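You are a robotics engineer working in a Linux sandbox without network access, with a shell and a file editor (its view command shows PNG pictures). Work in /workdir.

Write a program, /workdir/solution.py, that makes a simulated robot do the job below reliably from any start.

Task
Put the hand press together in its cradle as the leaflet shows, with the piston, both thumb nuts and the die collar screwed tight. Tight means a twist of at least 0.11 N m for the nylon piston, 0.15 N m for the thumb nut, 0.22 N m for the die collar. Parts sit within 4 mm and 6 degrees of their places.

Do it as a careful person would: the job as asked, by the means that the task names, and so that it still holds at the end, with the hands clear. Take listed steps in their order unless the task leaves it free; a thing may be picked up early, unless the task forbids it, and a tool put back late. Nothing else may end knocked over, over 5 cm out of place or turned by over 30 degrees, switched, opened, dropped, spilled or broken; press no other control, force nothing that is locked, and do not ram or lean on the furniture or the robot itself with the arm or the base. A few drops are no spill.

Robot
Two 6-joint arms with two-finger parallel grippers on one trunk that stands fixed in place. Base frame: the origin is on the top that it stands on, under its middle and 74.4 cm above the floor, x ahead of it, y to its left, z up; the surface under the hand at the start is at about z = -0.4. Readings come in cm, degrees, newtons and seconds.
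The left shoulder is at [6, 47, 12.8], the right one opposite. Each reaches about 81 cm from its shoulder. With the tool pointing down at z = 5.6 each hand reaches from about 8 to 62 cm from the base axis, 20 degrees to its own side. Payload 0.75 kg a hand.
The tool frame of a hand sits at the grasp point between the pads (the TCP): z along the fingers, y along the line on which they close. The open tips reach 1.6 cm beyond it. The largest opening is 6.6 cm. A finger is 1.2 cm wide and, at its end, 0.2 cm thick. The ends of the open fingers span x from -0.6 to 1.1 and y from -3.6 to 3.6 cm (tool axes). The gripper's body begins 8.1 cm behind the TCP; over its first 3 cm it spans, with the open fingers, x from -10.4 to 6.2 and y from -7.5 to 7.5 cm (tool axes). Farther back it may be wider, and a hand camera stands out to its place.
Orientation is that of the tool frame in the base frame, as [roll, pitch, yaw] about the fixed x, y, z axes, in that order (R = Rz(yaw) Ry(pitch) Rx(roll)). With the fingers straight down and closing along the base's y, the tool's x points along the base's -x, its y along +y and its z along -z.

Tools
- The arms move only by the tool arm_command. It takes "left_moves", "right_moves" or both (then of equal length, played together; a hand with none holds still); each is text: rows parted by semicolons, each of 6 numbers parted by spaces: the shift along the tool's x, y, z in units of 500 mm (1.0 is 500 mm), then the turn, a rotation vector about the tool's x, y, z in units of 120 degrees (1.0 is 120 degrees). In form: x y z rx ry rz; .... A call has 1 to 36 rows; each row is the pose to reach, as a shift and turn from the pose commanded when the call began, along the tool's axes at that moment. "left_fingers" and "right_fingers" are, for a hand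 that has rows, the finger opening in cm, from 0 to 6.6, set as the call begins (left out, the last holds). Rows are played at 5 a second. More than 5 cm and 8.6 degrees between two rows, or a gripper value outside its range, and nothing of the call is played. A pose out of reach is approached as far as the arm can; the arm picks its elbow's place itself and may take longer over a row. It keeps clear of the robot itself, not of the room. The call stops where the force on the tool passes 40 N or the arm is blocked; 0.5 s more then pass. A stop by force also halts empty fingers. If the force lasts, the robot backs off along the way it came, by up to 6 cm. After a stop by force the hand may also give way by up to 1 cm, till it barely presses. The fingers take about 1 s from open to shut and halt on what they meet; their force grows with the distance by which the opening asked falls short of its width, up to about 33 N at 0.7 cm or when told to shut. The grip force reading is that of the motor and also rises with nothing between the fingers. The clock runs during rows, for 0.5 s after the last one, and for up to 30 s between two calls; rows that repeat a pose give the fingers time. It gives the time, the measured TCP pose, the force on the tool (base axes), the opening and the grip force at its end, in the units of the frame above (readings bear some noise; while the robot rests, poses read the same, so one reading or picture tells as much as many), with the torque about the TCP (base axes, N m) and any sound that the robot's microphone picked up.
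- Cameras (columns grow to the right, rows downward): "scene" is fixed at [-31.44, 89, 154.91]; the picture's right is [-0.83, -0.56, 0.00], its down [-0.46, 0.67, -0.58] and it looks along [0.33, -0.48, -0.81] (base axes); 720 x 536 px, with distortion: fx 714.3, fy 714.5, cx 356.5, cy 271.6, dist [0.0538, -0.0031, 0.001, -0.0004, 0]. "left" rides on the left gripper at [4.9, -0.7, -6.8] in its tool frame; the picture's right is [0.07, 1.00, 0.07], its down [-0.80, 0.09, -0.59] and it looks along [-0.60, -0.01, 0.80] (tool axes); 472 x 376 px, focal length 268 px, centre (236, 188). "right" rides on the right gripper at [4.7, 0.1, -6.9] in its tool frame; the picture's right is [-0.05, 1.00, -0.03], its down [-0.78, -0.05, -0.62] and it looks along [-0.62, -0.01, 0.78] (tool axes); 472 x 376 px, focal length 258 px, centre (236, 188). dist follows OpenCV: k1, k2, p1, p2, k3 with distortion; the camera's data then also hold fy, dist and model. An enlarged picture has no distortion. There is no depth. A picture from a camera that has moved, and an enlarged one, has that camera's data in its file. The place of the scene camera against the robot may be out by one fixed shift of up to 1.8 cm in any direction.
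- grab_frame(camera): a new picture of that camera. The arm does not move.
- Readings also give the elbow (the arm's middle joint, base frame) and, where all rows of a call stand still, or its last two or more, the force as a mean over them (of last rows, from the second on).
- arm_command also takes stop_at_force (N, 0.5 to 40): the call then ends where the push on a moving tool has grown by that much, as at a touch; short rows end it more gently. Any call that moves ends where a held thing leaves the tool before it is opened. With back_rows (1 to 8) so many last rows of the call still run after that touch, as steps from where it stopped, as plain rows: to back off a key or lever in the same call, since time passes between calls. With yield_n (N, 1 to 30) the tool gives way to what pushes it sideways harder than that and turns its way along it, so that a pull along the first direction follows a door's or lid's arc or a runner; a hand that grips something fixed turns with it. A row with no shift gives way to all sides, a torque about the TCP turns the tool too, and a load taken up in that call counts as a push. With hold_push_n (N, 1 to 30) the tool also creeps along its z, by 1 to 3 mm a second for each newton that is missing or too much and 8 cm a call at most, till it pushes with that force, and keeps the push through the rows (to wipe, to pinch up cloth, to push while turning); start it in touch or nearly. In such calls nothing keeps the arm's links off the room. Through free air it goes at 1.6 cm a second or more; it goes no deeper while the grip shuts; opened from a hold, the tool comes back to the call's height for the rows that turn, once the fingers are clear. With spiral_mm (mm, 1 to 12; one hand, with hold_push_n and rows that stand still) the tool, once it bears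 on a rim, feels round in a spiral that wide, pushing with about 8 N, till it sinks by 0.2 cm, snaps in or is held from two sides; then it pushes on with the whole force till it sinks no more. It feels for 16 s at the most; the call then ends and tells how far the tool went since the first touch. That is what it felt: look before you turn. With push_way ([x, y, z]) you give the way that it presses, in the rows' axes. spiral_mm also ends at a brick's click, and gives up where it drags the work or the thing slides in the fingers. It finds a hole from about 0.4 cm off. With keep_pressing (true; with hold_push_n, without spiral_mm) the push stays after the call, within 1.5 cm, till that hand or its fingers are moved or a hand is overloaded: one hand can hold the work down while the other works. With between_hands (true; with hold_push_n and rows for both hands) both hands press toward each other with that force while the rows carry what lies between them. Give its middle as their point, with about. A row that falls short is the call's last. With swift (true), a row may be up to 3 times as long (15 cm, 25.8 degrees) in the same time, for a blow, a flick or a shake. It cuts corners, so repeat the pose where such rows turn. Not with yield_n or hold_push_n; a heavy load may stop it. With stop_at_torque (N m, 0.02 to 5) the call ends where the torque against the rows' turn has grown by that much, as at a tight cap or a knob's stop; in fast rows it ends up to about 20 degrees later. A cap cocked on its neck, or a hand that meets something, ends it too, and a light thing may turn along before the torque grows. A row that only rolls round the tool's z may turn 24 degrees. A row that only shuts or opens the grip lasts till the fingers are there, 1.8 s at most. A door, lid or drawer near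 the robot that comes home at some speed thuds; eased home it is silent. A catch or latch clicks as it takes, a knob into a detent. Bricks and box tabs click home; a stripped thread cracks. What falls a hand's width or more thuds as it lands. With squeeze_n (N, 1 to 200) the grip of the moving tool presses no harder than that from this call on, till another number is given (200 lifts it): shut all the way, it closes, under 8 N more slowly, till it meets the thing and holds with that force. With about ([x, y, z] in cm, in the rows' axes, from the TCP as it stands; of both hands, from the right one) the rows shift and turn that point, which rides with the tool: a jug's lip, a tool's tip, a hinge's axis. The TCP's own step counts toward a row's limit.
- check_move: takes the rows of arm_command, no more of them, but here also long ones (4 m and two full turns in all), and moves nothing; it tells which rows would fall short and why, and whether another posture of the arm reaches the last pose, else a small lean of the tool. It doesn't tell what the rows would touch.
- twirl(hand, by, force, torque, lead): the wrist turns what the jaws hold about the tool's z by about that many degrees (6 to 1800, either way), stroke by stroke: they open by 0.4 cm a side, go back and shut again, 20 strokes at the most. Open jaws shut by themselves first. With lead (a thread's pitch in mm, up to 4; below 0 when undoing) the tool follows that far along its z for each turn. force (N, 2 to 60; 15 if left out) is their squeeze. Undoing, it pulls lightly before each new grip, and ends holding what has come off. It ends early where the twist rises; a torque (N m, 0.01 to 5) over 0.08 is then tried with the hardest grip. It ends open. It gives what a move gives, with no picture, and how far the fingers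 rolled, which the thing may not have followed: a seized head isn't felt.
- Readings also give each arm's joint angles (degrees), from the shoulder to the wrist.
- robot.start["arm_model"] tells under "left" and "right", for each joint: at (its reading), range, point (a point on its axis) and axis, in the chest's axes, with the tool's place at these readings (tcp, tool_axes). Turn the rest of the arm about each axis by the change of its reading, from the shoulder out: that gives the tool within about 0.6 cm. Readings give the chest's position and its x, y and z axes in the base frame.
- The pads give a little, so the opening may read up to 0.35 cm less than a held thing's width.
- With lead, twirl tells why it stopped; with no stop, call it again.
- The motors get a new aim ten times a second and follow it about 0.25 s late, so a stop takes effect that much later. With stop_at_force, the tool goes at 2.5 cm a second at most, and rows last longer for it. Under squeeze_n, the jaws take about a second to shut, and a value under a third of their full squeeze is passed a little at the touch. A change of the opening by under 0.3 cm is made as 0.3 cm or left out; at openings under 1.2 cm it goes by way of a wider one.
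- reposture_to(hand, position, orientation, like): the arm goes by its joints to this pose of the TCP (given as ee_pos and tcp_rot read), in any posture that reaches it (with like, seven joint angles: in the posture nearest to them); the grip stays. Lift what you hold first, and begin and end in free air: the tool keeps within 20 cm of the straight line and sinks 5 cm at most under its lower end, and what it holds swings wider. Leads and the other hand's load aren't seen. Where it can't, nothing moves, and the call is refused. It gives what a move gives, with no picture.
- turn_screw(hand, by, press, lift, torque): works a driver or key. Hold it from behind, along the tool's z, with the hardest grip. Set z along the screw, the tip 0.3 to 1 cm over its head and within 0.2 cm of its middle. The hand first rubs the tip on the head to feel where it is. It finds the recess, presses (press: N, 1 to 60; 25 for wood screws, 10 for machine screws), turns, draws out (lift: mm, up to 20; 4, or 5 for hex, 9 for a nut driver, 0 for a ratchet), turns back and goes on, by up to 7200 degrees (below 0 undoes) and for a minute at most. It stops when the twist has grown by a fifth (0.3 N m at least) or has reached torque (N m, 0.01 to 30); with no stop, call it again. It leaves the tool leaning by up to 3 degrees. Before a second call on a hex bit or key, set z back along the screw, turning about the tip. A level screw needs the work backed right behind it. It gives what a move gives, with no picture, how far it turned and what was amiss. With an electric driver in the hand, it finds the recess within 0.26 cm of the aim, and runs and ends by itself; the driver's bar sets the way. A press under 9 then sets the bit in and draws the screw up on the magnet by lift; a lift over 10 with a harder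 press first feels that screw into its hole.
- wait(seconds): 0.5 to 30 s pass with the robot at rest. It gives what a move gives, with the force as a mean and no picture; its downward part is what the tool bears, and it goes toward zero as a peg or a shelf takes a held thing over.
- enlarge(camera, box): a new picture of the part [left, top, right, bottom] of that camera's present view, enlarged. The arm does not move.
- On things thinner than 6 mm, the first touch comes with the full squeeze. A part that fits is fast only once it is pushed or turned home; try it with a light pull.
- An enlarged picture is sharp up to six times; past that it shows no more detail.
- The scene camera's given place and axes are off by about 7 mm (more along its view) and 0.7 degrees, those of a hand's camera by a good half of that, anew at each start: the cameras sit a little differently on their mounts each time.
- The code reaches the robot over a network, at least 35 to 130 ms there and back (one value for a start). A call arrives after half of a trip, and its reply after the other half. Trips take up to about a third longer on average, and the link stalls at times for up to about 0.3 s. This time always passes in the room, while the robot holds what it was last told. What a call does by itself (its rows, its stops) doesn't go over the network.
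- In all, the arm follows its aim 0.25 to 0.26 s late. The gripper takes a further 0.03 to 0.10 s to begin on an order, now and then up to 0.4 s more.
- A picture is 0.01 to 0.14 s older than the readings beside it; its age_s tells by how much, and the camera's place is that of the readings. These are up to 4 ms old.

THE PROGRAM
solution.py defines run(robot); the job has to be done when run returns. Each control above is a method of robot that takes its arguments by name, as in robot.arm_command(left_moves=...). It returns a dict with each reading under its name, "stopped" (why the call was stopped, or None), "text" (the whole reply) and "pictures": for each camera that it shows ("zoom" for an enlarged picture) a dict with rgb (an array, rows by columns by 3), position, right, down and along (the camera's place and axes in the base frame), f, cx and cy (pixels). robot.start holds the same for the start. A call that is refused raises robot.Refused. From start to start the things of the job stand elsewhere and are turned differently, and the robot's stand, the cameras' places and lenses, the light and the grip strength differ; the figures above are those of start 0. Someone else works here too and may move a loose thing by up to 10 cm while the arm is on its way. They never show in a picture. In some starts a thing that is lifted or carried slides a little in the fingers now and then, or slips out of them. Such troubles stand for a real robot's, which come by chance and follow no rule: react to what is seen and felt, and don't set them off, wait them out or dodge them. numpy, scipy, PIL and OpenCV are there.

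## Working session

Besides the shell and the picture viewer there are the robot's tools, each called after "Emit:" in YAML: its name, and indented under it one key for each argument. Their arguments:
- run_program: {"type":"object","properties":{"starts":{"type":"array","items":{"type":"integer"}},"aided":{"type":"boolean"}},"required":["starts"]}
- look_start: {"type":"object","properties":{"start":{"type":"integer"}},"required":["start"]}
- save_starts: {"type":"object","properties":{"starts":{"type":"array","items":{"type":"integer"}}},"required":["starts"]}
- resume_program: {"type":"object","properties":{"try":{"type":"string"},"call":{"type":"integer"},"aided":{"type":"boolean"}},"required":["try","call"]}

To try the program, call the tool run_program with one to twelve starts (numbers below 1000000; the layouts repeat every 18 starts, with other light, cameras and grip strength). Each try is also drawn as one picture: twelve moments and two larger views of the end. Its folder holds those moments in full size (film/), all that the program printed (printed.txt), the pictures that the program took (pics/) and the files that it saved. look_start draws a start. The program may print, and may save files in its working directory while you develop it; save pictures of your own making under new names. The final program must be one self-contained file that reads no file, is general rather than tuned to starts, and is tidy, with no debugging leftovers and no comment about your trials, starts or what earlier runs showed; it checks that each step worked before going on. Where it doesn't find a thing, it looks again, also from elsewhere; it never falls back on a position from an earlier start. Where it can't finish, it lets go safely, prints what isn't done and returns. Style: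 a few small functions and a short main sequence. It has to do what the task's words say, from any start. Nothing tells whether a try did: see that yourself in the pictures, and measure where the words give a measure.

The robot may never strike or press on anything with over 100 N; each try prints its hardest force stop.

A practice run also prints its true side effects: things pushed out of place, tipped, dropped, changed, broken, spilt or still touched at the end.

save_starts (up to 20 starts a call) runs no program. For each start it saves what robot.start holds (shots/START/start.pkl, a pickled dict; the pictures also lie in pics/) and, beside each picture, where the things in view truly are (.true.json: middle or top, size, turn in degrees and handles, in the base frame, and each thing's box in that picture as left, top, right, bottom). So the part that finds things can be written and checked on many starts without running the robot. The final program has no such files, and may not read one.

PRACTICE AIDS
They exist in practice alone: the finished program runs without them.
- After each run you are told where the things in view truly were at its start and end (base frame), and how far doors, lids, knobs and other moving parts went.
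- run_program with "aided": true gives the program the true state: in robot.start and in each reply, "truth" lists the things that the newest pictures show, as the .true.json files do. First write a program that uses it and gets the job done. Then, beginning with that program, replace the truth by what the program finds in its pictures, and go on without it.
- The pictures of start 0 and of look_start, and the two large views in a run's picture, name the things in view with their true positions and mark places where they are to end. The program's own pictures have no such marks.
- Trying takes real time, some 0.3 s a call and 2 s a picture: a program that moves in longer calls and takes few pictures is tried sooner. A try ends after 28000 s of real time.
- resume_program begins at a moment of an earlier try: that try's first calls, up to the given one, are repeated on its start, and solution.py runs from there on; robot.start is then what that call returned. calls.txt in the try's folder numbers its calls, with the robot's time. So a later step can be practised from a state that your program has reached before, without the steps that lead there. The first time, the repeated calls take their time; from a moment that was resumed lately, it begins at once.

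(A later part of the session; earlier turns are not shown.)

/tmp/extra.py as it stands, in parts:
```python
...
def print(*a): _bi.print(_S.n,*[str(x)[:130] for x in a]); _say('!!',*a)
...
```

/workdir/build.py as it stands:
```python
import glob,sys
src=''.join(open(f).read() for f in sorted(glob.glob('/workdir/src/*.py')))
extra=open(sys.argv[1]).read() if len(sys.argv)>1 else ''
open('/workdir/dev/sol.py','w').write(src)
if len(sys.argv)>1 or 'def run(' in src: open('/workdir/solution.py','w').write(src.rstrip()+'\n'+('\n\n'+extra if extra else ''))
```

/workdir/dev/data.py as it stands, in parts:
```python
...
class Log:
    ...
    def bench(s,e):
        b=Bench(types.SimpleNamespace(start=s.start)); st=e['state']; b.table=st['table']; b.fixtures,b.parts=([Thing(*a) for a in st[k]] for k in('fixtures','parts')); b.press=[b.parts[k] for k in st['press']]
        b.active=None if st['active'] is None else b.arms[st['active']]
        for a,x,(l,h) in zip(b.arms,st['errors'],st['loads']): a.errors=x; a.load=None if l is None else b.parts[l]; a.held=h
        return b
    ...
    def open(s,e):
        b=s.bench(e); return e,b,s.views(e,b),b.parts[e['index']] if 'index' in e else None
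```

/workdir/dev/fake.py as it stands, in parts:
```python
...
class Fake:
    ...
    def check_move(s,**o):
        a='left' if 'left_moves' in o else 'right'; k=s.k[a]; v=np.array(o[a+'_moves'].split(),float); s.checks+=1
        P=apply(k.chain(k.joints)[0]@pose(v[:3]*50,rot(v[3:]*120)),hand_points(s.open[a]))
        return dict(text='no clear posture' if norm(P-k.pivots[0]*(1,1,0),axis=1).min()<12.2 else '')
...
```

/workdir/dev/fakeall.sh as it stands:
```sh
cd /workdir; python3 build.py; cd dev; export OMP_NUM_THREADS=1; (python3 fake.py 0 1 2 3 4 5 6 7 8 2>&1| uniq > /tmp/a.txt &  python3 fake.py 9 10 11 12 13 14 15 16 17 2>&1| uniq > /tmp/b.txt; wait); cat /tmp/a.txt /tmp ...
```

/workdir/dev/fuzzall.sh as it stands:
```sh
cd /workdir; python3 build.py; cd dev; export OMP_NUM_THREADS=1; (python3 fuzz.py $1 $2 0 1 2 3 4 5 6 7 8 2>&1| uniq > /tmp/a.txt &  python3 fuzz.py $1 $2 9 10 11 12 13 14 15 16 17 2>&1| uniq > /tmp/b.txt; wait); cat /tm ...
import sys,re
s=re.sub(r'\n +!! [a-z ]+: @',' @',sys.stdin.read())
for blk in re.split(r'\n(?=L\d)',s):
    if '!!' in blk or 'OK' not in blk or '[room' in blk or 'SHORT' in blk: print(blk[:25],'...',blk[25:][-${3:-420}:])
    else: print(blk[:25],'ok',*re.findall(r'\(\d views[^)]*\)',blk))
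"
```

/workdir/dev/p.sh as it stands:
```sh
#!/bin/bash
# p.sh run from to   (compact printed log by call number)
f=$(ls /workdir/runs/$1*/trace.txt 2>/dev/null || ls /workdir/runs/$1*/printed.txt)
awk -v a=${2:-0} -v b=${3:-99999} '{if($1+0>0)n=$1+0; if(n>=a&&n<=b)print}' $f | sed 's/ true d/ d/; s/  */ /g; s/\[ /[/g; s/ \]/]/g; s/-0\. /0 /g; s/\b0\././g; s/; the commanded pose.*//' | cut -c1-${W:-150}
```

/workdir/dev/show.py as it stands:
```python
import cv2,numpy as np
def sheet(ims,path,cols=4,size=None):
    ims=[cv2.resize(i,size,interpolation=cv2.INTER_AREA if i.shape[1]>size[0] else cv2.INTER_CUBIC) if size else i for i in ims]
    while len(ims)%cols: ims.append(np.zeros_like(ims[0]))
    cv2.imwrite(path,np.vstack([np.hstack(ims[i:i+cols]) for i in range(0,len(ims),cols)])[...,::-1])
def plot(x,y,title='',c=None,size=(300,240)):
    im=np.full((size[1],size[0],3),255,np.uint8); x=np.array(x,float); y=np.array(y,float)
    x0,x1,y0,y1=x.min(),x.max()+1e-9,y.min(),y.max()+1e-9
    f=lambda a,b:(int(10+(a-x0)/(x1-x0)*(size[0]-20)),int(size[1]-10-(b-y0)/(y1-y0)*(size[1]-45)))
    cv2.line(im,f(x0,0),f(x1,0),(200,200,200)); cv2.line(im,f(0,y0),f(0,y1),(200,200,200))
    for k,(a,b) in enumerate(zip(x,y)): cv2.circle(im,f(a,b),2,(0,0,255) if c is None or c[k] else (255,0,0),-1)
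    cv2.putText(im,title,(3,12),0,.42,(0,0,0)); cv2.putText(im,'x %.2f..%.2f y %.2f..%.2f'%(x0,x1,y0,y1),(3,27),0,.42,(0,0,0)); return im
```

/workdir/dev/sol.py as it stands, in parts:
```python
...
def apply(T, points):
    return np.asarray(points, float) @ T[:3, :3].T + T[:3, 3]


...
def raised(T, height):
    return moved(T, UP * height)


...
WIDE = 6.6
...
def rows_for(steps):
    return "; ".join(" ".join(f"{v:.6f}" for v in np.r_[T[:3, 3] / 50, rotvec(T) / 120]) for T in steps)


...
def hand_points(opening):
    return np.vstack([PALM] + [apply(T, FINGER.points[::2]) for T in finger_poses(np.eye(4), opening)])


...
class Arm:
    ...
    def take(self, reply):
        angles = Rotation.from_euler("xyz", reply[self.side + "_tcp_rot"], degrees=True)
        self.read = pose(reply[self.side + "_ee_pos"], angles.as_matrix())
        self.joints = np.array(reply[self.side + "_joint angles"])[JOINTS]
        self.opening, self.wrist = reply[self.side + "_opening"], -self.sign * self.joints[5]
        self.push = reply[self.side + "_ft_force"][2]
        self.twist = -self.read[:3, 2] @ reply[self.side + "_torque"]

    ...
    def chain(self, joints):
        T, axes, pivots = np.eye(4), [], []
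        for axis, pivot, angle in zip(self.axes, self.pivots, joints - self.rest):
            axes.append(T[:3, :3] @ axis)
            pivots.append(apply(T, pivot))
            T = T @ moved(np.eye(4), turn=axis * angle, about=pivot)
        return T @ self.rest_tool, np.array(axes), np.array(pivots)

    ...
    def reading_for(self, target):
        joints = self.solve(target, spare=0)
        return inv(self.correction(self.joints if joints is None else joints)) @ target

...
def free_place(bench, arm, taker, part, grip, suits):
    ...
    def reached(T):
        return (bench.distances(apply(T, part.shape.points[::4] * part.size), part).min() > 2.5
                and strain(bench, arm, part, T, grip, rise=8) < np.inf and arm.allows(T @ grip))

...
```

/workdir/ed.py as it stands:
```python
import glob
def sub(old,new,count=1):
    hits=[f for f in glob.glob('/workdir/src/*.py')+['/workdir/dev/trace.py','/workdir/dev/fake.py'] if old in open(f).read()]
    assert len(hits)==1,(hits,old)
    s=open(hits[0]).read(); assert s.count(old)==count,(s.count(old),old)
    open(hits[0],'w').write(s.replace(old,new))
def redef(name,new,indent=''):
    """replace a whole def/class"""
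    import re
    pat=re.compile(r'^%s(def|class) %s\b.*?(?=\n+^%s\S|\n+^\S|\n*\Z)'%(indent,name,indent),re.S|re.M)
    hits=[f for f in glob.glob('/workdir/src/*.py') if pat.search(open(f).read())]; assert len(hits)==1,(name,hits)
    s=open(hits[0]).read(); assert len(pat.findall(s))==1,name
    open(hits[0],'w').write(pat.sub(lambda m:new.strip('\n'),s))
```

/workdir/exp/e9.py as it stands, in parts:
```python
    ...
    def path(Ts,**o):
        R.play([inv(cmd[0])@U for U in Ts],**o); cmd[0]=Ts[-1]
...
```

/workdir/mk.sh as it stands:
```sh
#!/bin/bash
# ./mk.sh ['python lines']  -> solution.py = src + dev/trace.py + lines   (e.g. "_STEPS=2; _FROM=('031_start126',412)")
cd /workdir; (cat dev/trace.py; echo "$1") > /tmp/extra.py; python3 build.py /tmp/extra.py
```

```bash
cd /workdir; dev/p.sh 048_start281 1680 2200 | grep -v "see . cradle" | grep -vE "home|scan|attempt"
```

```text
1685 2159 see r barrel 3 m0.80 at [27.3 -1.63 10.51] moved [.02 .05 -.02] tilt .2 d[.6 .5 .1] tilt 0 yaw -88.0
1692 2172 see r die 3 m0.74 at [29.12 -34.23 1.6] moved [-.01 -.03 .12] tilt .3 d[.7 .5 .2] tilt 0 yaw 85.0
1692 2172 pick right die lean 0 strain .4
1698 2184 see r die 1 m0.75 at [29.15 -34.24 1.57] moved [.04 -.01 -.03] tilt .5 d[.8 .5 .2] tilt 0 yaw 85.0
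1706 2194 sink 3.05 True [.02 -.01 -3.06] push 3
1709 2197 hand die m0.64 open -.17 shift [0 -.01 .04] turn [.1 -.1 .] d[.7 .5 .2] tilt 1 yaw 85.0
1712 2202 !! die: the right arm was stopped: stopped in row 5 (right hand): the held thing left the tool
1720 2215 see r die 3 m0.07 at [31.59 -28.71 1.] moved [-.14 .1 .46] tilt 170.6 d[6.8 -2.6 -.4] tilt 180 yaw -26.0
1757 2255 seek die [25.5 -25.67 1.47] tilt 0 m0.67 [25.5 -25.67 1.47] d[.7 .4 .1] tilt 180 yaw -26.0
1757 2255 !! die: the die was not where it was expected
1775 2268 see r barrel 3 m0.75 at [27.3 -1.61 10.49] moved [-.01 -.01 .02] tilt .2 d[.6 .5 .1] tilt 0 yaw -88.0
1782 2281 see r die 3 m0.64 at [25.48 -25.69 1.54] moved [-.02 -.02 .07] tilt 177.8 d[.7 .4 .1] tilt 180 yaw -26.0
1788 2288 see r die 3 m0.59 at [25.5 -25.69 1.55] moved [.02 0 .01] tilt 178.2 d[.7 .4 .1] tilt 180 yaw -26.0
1789 2288 pick right die lean 140 strain 3.7
1797 2306 see r die 1 m0.85 at [25.43 -25.68 1.51] moved [-.06 .01 -.03] tilt 172.9 d[.6 .4 .1] tilt 180 yaw -26.0
1805 2316 sink 2.92 True [.13 -.06 -3.01] push 3
1808 2320 hand die m0.66 open -.15 shift [-.08 0 .01] turn [.3 3.4 .5] d[.6 .4 .2] tilt 179 yaw -26.0
1814 2331 hand die m0.72 open -.15 shift [-.07 -.04 .1] turn [. 3.2 .1] d[.7 .4 .] tilt 88 yaw 175.0
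1815 2333 TEXT right hand out of reach, approached as far as the arm can: row 6 (row 6: the arm would meet the robot's body; short by .5 cm and 1.0 de
1816 2334 TEXT right hand out of reach, approached as far as the arm can: row 2 (row 2: the arm would meet the robot's body; short by .4 cm and .0 deg
1817 2335 TEXT right hand out of reach, approached as far as the arm can: row 2 (row 2: the arm would meet the robot's body; short by .3 cm and .0 deg
1818 2336 TEXT right hand out of reach, approached as far as the arm can: row 2 (row 2: the arm would meet the robot's body; short by .3 cm and .0 deg
1819 2337 TEXT right hand out of reach, approached as far as the arm can: row 2 (row 2: the arm would meet the robot's body; short by .3 cm and .0 deg
1820 2338 TEXT right hand out of reach, approached as far as the arm can: row 2 (row 2: the arm would meet the robot's body; short by .3 cm and .0 deg
1821 2340 TEXT right hand out of reach, approached as far as the arm can: row 2 (row 2: the arm would meet the robot's body; short by .4 cm and .0 deg
1822 2341 TEXT right hand out of reach, approached as far as the arm can: row 3 (row 3: the arm would meet the robot's body; short by .3 cm and .0 deg
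1823 2342 TEXT right hand out of reach, approached as far as the arm can: row 2 (row 2: the arm would meet the robot's body; short by .3 cm and .0 deg
1823 2342 sink 2.20 False [. . .] push 2
1825 2347 set down die [18.18 -26.85 2.91]
1831 2357 see r die 3 m0.57 at [18.91 -26.71 1.41] moved [.72 .13 -1.5] tilt 90.3 d[.7 .4 .2] tilt 90 yaw 177.0
1832 2357 pick right die lean 65 strain 1.2
1841 2381 see r die 1 m0.70 at [18.99 -26.59 .97] moved [.08 .12 -.44] tilt 87.9 d[.8 .5 -.2] tilt 90 yaw 177.0
1848 2390 sink 2.83 True [.11 .08 -2.81] push 2
1852 2394 hand die m0.64 open -.17 shift [0 -.02 -.] turn [0 .8 .2] d[.7 .4 .1] tilt 91 yaw 178.0
1858 2407 hand die m0.73 open -.17 shift [.05 -.03 .47] turn [. -1.8 -.] d[.6 .6 .2] tilt 15 yaw 157.0
1865 2416 sink 1.75 False [.26 .24 -1.37] push 16
1868 2421 set down die [15.11 -20.81 .55]
1888 2437 see r barrel 3 m0.74 at [27.29 -1.61 10.51] moved [0 .01 .02] tilt .2 d[.6 .5 .1] tilt 0 yaw -88.0
1895 2451 see r die 3 m0.77 at [15.03 -20.96 .71] moved [-.08 -.15 .17] tilt .3 d[.6 .3 .1] tilt 0 yaw 156.0
1895 2451 pick right die lean 0 strain .8
1902 2467 see r die 1 m0.75 at [15.05 -20.94 .69] moved [.02 .02 -.02] tilt .4 d[.7 .4 .1] tilt 0 yaw 156.0
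1910 2477 sink 2.77 True [.04 -.1 -2.93] push 3
1914 2481 hand die m0.84 open -.17 shift [. .01 .03] turn [-.1 0 -.] d[.6 .4 .1] tilt 2 yaw 156.0
1915 2484 TEXT heard: thud
1915 2484 !! die: the right arm was stopped: stopped in row 6 (right hand): the held thing left the tool
1935 2500 see r barrel 3 m0.80 at [27.3 -1.62 10.52] moved [.01 -.02 .01] tilt .1 d[.6 .5 .1] tilt 0 yaw -88.0
1942 2513 see r die 3 m0.04 at [15.25 -21.73 .46] moved [.46 -.24 -.08] tilt 176.5 d[-3.7 .8 -.1] tilt 0 yaw 161.0
1979 2551 seek die [19.66 -22.09 .63] tilt 1 m0.76 [19.66 -22.09 .63] d[.7 .4 .] tilt 0 yaw 161.0
1979 2551 !! die: the die was not where it was expected
1999 2572 see r barrel 3 m0.78 at [27.3 -1.64 10.55] moved [.01 .02 -.02] tilt .2 d[.6 .5 .1] tilt 0 yaw -88.0
2010 2591 see r die 3 m0.70 at [19.66 -22.12 .77] moved [. -.03 .14] tilt .2 d[.7 .4 .2] tilt 0 yaw 161.0
2010 2591 pick right die lean 0 strain .5
2018 2606 see r die 1 m0.85 at [19.68 -22.12 .68] moved [.02 0 -.09] tilt .7 d[.7 .4 .1] tilt 0 yaw 161.0
2025 2614 sink 2.81 True [-.08 .05 -2.77] push 4
2028 2618 hand die m0.81 open -.16 shift [-.04 -.02 .09] turn [. .3 -.] d[.7 .5 .2] tilt 1 yaw 160.0
2030 2621 !! die: the right arm was stopped: stopped in row 5 (right hand): the held thing left the tool
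2051 2637 see r barrel 3 m0.74 at [27.3 -1.62 10.53] moved [. -.01 -.02] tilt .1 d[.6 .5 .1] tilt 0 yaw -88.0
2060 2653 see r die 3 m0.10 at [19.61 -23.12 .53] moved [.18 -.54 -.02] tilt 169.5 d[-1.2 2.8 -.1] tilt 0 yaw 156.0
2100 2708 seek die [21.48 -25.43 .65] tilt 1 m0.76 [21.48 -25.43 .65] d[.7 .5 .] tilt 0 yaw 156.0
2100 2708 !! die: the die was not where it was expected
2118 2721 see r barrel 3 m0.78 at [27.3 -1.62 10.53] moved [0 . .01] tilt .1 d[.6 .5 .1] tilt 0 yaw -88.0
2125 2734 see r die 3 m0.73 at [21.45 -25.48 .75] moved [-.03 -.05 .1] tilt .1 d[.7 .4 .1] tilt 0 yaw 156.0
2125 2734 pick right die lean 0 strain .6
2131 2746 see r die 1 m0.81 at [21.47 -25.48 .73] moved [.01 .01 -.02] tilt .5 d[.7 .4 .1] tilt 0 yaw 156.0
2139 2756 sink 3.14 True [.07 .09 -3.18] push 3
2143 2760 hand die m0.77 open -.16 shift [-.05 -.02 .02] turn [-.1 .1 -.] d[.7 .4 .1] tilt 1 yaw 156.0
2146 2768 hand die m0.88 open -.16 shift [.01 .03 .03] turn [. -.4 .] d[.5 .5 .1] tilt 1 yaw -173.0
2158 2796 hand die m0.88 open -.16 shift [.01 -.03 -.01] turn [0 .5 -.] d[.6 .5 .1] tilt 0 yaw -172.0
2160 2799 sink .71 True [.01 -.01 -.69] push 2
2161 2799 hand die m0.87 open -.16 shift [.01 .02 -.02] turn [0 0 .] d[.6 .5 .1] tilt 0 yaw -172.0
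2161 2799 lower die True height .10
2181 2813 see r die 3 m0.70 at [27.3 -1.61 14.13] moved [. .02 -.19] tilt .2 d[.6 .5 .1] tilt 0 yaw -171.0
2181 2813 finish die True [.02 0 .02] tilt .2 yaw 86.6
2181 2813 ===== collar real 3998
2199 2822 see r die 3 m0.74 at [27.29 -1.61 14.1] moved [-.01 . .03] tilt .3 d[.6 .5 .1] tilt 0 yaw -171.0
```

```bash
cd /workdir/dev; cat > t_mast.py <<'E'
from data import *
rows=[]
for run in sys.argv[1:]:
    L=Log(run); b=L.bench([e for e in L.ev if e['kind']=='state'][0]); A={x.side:x for x in b.arms}
    ns=[int(l.split()[0]) for l in open(f'/workdir/runs/{run}/trace.txt') if "robot's body" in l and 'TEXT' in l]
    last=None
    for e in L.ev:
        if e['kind']=='call':
            arm=A[e['side']]; arm.take(e['reply'])
            if arm.joints[2]<135: continue
            w=arm.chain(arm.joints)[2][4]; P=apply(arm.read,hand_points(arm.opening)); d=P-arm.pivots[0]; k=norm(d[:,:2],axis=1).argmin()
            key=(e['n'] in ns,round(norm(d[k,:2])/.7))
            if key!=last: rows.append((e['n'] in ns,norm(d[k,:2]),P[k,2],norm((w-arm.pivots[0])[:2]),w[2],arm.joints[2],arm.joints[4],run[-3:],e['n'],hand_points(arm.opening)[k]))
            last=key
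    del L
print(arm.limits.T)
for r in [r for r in rows if r[0]]+sorted((r for r in rows if not r[0]),key=lambda r:r[1])[:14]+sorted((r for r in rows if not r[0]),key=lambda r:-r[5])[:5]: print('%d hand r%.1f z%.1f  wrist r%.1f z%.1f elbow %.1f j5 %.0f'%r[:7],*r[7:])
E
python3 t_mast.py 044_start205 045_start220 045_start223 045_start234 047_start264 048_start281 048_start272 048_start270
```

```text
[[-175. -104.    2. -175. -105. -175.]
 [ 175.   70.  178.  175.  126.  175.]]
1 hand r10.6 z8.8  wrist r18.6 z17.5 elbow 154.4 j5 59 205 284 [ 2.2 -7.5 -9.6]
1 hand r10.5 z8.9  wrist r18.4 z18.0 elbow 154.4 j5 55 220 427 [ 2.2  7.5 -9.6]
1 hand r10.7 z17.2  wrist r24.2 z23.7 elbow 139.3 j5 83 223 391 [ 2.2  7.5 -6.8]
1 hand r10.8 z8.2  wrist r18.4 z17.5 elbow 154.7 j5 52 234 546 [ 2.2  7.5 -9.6]
1 hand r10.9 z8.2  wrist r18.4 z17.5 elbow 154.7 j5 52 234 551 [ 2.2  7.5 -9.6]
1 hand r9.9 z9.3  wrist r16.7 z19.8 elbow 156.5 j5 26 264 402 [-11.5  -3.6 -14.3]
1 hand r9.9 z8.7  wrist r16.7 z19.2 elbow 156.9 j5 25 264 404 [-11.5  -3.6 -14.3]
1 hand r8.8 z15.9  wrist r12.2 z15.0 elbow 167.6 j5 55 281 1815 [  0.33   3.3  -22.  ]
0 hand r8.5 z21.8  wrist r12.5 z22.3 elbow 161.2 j5 53 220 379 [  2.5   3.3 -22. ]
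0 hand r8.5 z16.4  wrist r12.1 z17.2 elbow 166.7 j5 53 281 1813 [  2.5   3.3 -22. ]
0 hand r8.6 z24.2  wrist r12.9 z24.4 elbow 158.1 j5 50 205 246 [  2.5   3.3 -22. ]
0 hand r8.6 z15.8  wrist r12.1 z14.9 elbow 167.9 j5 55 281 1824 [  0.33   3.3  -22.  ]
0 hand r8.7 z18.7  wrist r12.8 z19.1 elbow 164.0 j5 43 205 238 [  2.5   3.3 -22. ]
0 hand r8.8 z22.9  wrist r12.9 z23.3 elbow 159.4 j5 50 205 237 [  2.5   3.3 -22. ]
0 hand r8.8 z17.4  wrist r13.0 z17.7 elbow 164.7 j5 39 205 240 [  2.5   3.3 -22. ]
0 hand r9.0 z16.3  wrist r13.8 z25.9 elbow 154.7 j5 61 281 1811 [ 2.2  7.5 -9.6]
0 hand r9.8 z13.1  wrist r16.8 z23.4 elbow 153.0 j5 35 264 390 [-11.5  -3.6 -14.3]
0 hand r9.9 z8.6  wrist r16.8 z19.0 elbow 156.9 j5 25 264 405 [-11.5  -3.6 -14.3]
0 hand r9.9 z8.9  wrist r16.8 z19.3 elbow 156.7 j5 26 264 403 [-11.5  -3.6 -14.3]
0 hand r10.0 z16.3  wrist r14.0 z17.4 elbow 163.2 j5 57 264 424 [  2.5   3.3 -22. ]
0 hand r10.1 z9.7  wrist r18.2 z18.6 elbow 154.4 j5 57 220 435 [ 2.2  7.5 -9.6]
0 hand r10.5 z8.9  wrist r18.4 z17.9 elbow 154.4 j5 55 220 434 [ 2.2  7.5 -9.6]
0 hand r8.6 z15.8  wrist r12.1 z14.9 elbow 167.9 j5 55 281 1824 [  0.33   3.3  -22.  ]
0 hand r8.5 z16.4  wrist r12.1 z17.2 elbow 166.7 j5 53 281 1813 [  2.5   3.3 -22. ]
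0 hand r8.8 z17.4  wrist r13.0 z17.7 elbow 164.7 j5 39 205 240 [  2.5   3.3 -22. ]
0 hand r8.7 z18.7  wrist r12.8 z19.1 elbow 164.0 j5 43 205 238 [  2.5   3.3 -22. ]
0 hand r10.0 z16.3  wrist r14.0 z17.4 elbow 163.2 j5 57 264 424 [  2.5   3.3 -22. ]
```

```bash
cd /workdir; python3 - <<'E'
import sys; sys.path.insert(0,'/workdir')
from ed import *
redef('allows','''
    def allows(self, target, berth=0):
        """Whether the tool can be at this pose without coming too near the arm's own foot or the trunk."""
        points = apply(target, hand_points(WIDE))[:, :2]
        from_foot = norm(points - self.pivots[0, :2], axis=1).min()
        if from_foot < berth or from_foot > 15 and norm(points, axis=1).min() > 8:
            return from_foot > berth
        step = inv(self.read) @ self.reading_for(raised(target, -0.5))
        return "no clear posture" not in self.robot.check_move(**{self.side + "_moves": rows_for([step])})["text"]
''','    ')
sub("rise=8) < np.inf and arm.allows(T @ grip))","rise=8) < np.inf and arm.allows(T @ grip, berth=11.5))")
E
python3 build.py; cat dev/t_flip2.py | head -30; cat dev/fuzz.py; (bash dev/fakeall.sh > /tmp/fakeall.txt 2>&1 &) ; sleep 570; cat /tmp/fakeall.txt
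```

```text
import sys; sys.path.insert(0,'/workdir/dev')
import fake,sol; from sol import *
def change(th,z):
    for t in th:
        if t.name in('nut','die','collar') and tilt(t.pose)<10: t.pose=moved(resting(t.name,t.size,rx(179),t.bottom).pose,t.middle*(1,1,0))
for n in map(int,sys.argv[1:]): fake.play(108+n,change)
"""planner test with things moved by up to 10 cm"""
import sys; sys.path.insert(0,'/workdir/dev')
import fake,sol; from sol import *
old_find=sol.find; old_attempt=sol.attempt
def fuzz(n,seed,names):
    rng=np.random.default_rng(seed*100+n); count={}; notes=[]
    def displace(b,t):
        for _ in range(200):
            d=rng.uniform(6,10)*rz(rng.uniform(0,360))[:,0]; u=t.at(moved(t.pose,d)); P=u.outer(u.shape.points)
            board=[f for f in b.fixtures if f.name=='board'][0]; inside=(abs(board.inner(P)[:,:2])<(11.3,9.9)).all(1)
            if t.name in SMALL_PARTS:
                if inside.any() and not inside.all(): continue
                R=u.pose[:3,:3] if tilt(u.pose)>60 else rz(heading(u.pose[:3,0]))
                if t.name=='piston' and tilt(u.pose)>60: R=rz(heading(u.pose[:3,2]))@ry(96)
                u=u.at(moved(resting(t.name,t.size,R,b.table+.8*inside.all()).pose,u.middle*(1,1,0))); P=u.outer(u.shape.points)
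                Q=P.copy(); Q[:,2]=np.maximum(Q[:,2],u.bottom+.7)
                if b.distances(Q,t).min()<.5 or P[:,0].min()<-3 or (P[:,0]<14.5).any() and (abs(P[:,1])>38).any(): continue
            else:
                others=[f for f in b.fixtures+b.parts if f is not t and (f.name!='rack' or t.name=='cradle')]
                if min(f.shape.distance(f.inner(P)).min() for f in others)<.5 or min(t.shape.distance(u.inner(f.outer(f.shape.points))).min() for f in others)<.5: continue
            t.pose=u.pose; notes.append('%s->(%.0f,%.0f)'%(t.name,*t.middle[:2])); sol.print(notes[-1]) if 0 else 0; return True
    def find(b,arm,t):
        old_find(b,arm,t)
        loose=not b.on_press(t) or t is b.cradle and not any(map(b.on_press,b.parts[1:]))
        if loose and t.name in names and count.get(t,0)<2 and rng.random()<.5 and displace(b,t):
            count[t]=count.get(t,0)+2; raise Trouble('@'+notes[-1])
    sol.find=find; fake.play(108+n)
if __name__=='__main__':
    names=SMALL_PARTS if sys.argv[1]=='small' else ('cradle','pale bar','dark bar')
    for n in map(int,sys.argv[3:]): fuzz(n,int(sys.argv[2]),names)
L0 t1815 c979+10 cpu28 L:pale R:pist/45 s3.9 >(15,-27) R:pist R:barr L:dark R:nut >(15,-0) L:nut R:nut R:die R:coll OK
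L1 t2366 c1304+42 cpu42 L:pale R:pist/45 s5.9 >(12,-9) L:pist s3.7 R:barr >(12,-0) L:barr L:dark R:nut R:nut >(12,-0) L:nut R:die >(12,-0) L:die R:coll >(12,-0) L:coll OK
L2 t1734 c972+13 cpu25 L:pale >(15,-12) R:pale s5.4 R:pist/55 >(24,-42) R:pist R:barr L:dark >(15,-12) R:dark s5.4 R:nut R:nut R:die R:coll OK
L3 t2021 c1163+7 cpu29 L:pale >(15,-6) R:pale s5.3 R:pist/65 >(21,-24) R:pist R:barr L:dark >(15,-6) R:dark s5.3 R:nut R:nut R:die R:coll OK
L4 t1747 c958+12 cpu26 L:pale >(12,0) R:pale s5.6 R:pist/65 >(24,-39) R:pist R:barr L:dark >(12,0) R:dark s5.6 R:nut R:nut R:die R:coll OK
L5 t2492 c1347+46 cpu50 L:pale R:pist/65 s5.5 [room 0.6 [ 45.4 -32.9   7.8]->[14.7 -3.3  7.4]] >(15,-3) L:pist R:barr >(15,-0) L:barr L:dark R:nut >(15,-0) L:nut R:nut >(15,-0) L:nut R:die >(15,-0) L:die R:coll >(15,-0) L:coll OK
L6 t1771 c994+12 cpu25 L:pale >(15,-9) R:pale s5.5 R:pist/55 s5.1 >(24,-42) R:pist R:barr L:dark >(15,-9) R:dark s5.5 R:nut R:nut R:die R:coll OK
L7 t2137 c1159+10 cpu33 L:pale R:pist/55 s5.5 >(21,-30) R:pist R:barr L:dark R:nut >(15,-0) L:nut R:nut R:die R:coll OK
L8 t2483 c1348+42 cpu47 L:pale R:pist/55 >(12,-3) L:pist R:barr >(12,-0) L:barr L:dark R:nut >(12,-0) L:nut R:nut >(12,-0) L:nut R:die/35 s4.5 >(15,-3) L:die s3.2 R:coll >(12,-0) L:coll s3.4 OK
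L9 t2407 c1326+40 cpu46 L:pale R:pist/90 >(45,-42)t90 R:pist/65 >(12,-6) L:pist R:barr >(12,-0) L:barr L:dark R:nut >(12,-0) L:nut R:nut R:die >(12,-0) L:die s3.4 R:coll >(12,-0) L:coll s5.9 OK
L10 t2052 c1114+46 cpu37 L:pale R:pist/65 s7.5 >(15,-0) L:pist R:barr >(15,-0) L:barr L:dark R:nut >(15,-0) L:nut R:nut/35 >(15,-0) L:nut R:die >(15,-0) L:die R:coll >(15,-0) L:coll s3.4 OK
L11 t2204 c1190+12 cpu35 L:pale R:pist/55 >(18,-30) R:pist R:barr L:dark R:nut >(15,-0) L:nut R:nut R:die R:coll OK
L12 t1930 c1045+32 cpu35 L:pale R:pist/90 >(18,-30)t90 R:pist/65 >(18,-24) R:pist R:barr >(15,-0) L:barr L:dark R:nut R:nut >(15,-0) L:nut R:die R:coll >(15,-0) L:coll s3.3 OK
L13 t1986 c1055+40 cpu37 L:pale R:pist/45 s7.5 >(12,-3) L:pist R:barr >(15,-0) L:barr L:dark R:nut >(15,-0) L:nut R:nut R:die >(15,-0) L:die R:coll >(15,-0) L:coll s3.6 OK
L14 t2027 c1164+7 cpu30 L:pale >(12,-15) R:pale s5.3 R:pist/55 >(42,-27) R:pist R:barr L:dark >(12,-15) R:dark s5.3 R:nut R:nut R:die R:coll OK
L15 t1995 c1123+4 cpu26 L:pale R:pist/45 s4.1 >(15,-27) R:pist R:barr L:dark R:nut R:nut R:die R:coll OK
L16 t2042 c1120+50 cpu38 L:pale R:pist/55 s3.8 >(15,-3) L:pist R:barr >(15,-0) L:barr L:dark R:nut >(15,-0) L:nut R:nut >(15,-0) L:nut R:die >(15,-0) L:die R:coll/20 >(15,-0) L:coll s3.5 OK
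L17 t2400 c1299+49 cpu50 L:pale R:pist/45 s3.4 >(33,-9) R:pist >(12,3) L:pist R:barr >(12,6) L:barr L:dark R:nut >(12,3) L:nut R:nut >(12,3) L:nut R:die >(12,3) L:die s3.2 R:coll >(12,3) L:coll s3.1 OK
```

```bash
cd /workdir; rm -rf dev/src_052; cp -r src dev/src_052; ./mk.sh "_TRIES=11"; sed 's/python3 build.py; //' dev/fuzzall.sh > dev/fuzzall_nb.sh; (sleep 900; bash dev/fuzzall_nb.sh big 1 > /tmp/fuzz_big.txt 2>&1; cd dev; OMP_NUM_THREADS=1 python3 t_flip2.py 0 2 9 11 16 17 > /tmp/flip2.txt 2>&1) > /dev/null 2>&1 & 
```

```text
(no output)
```

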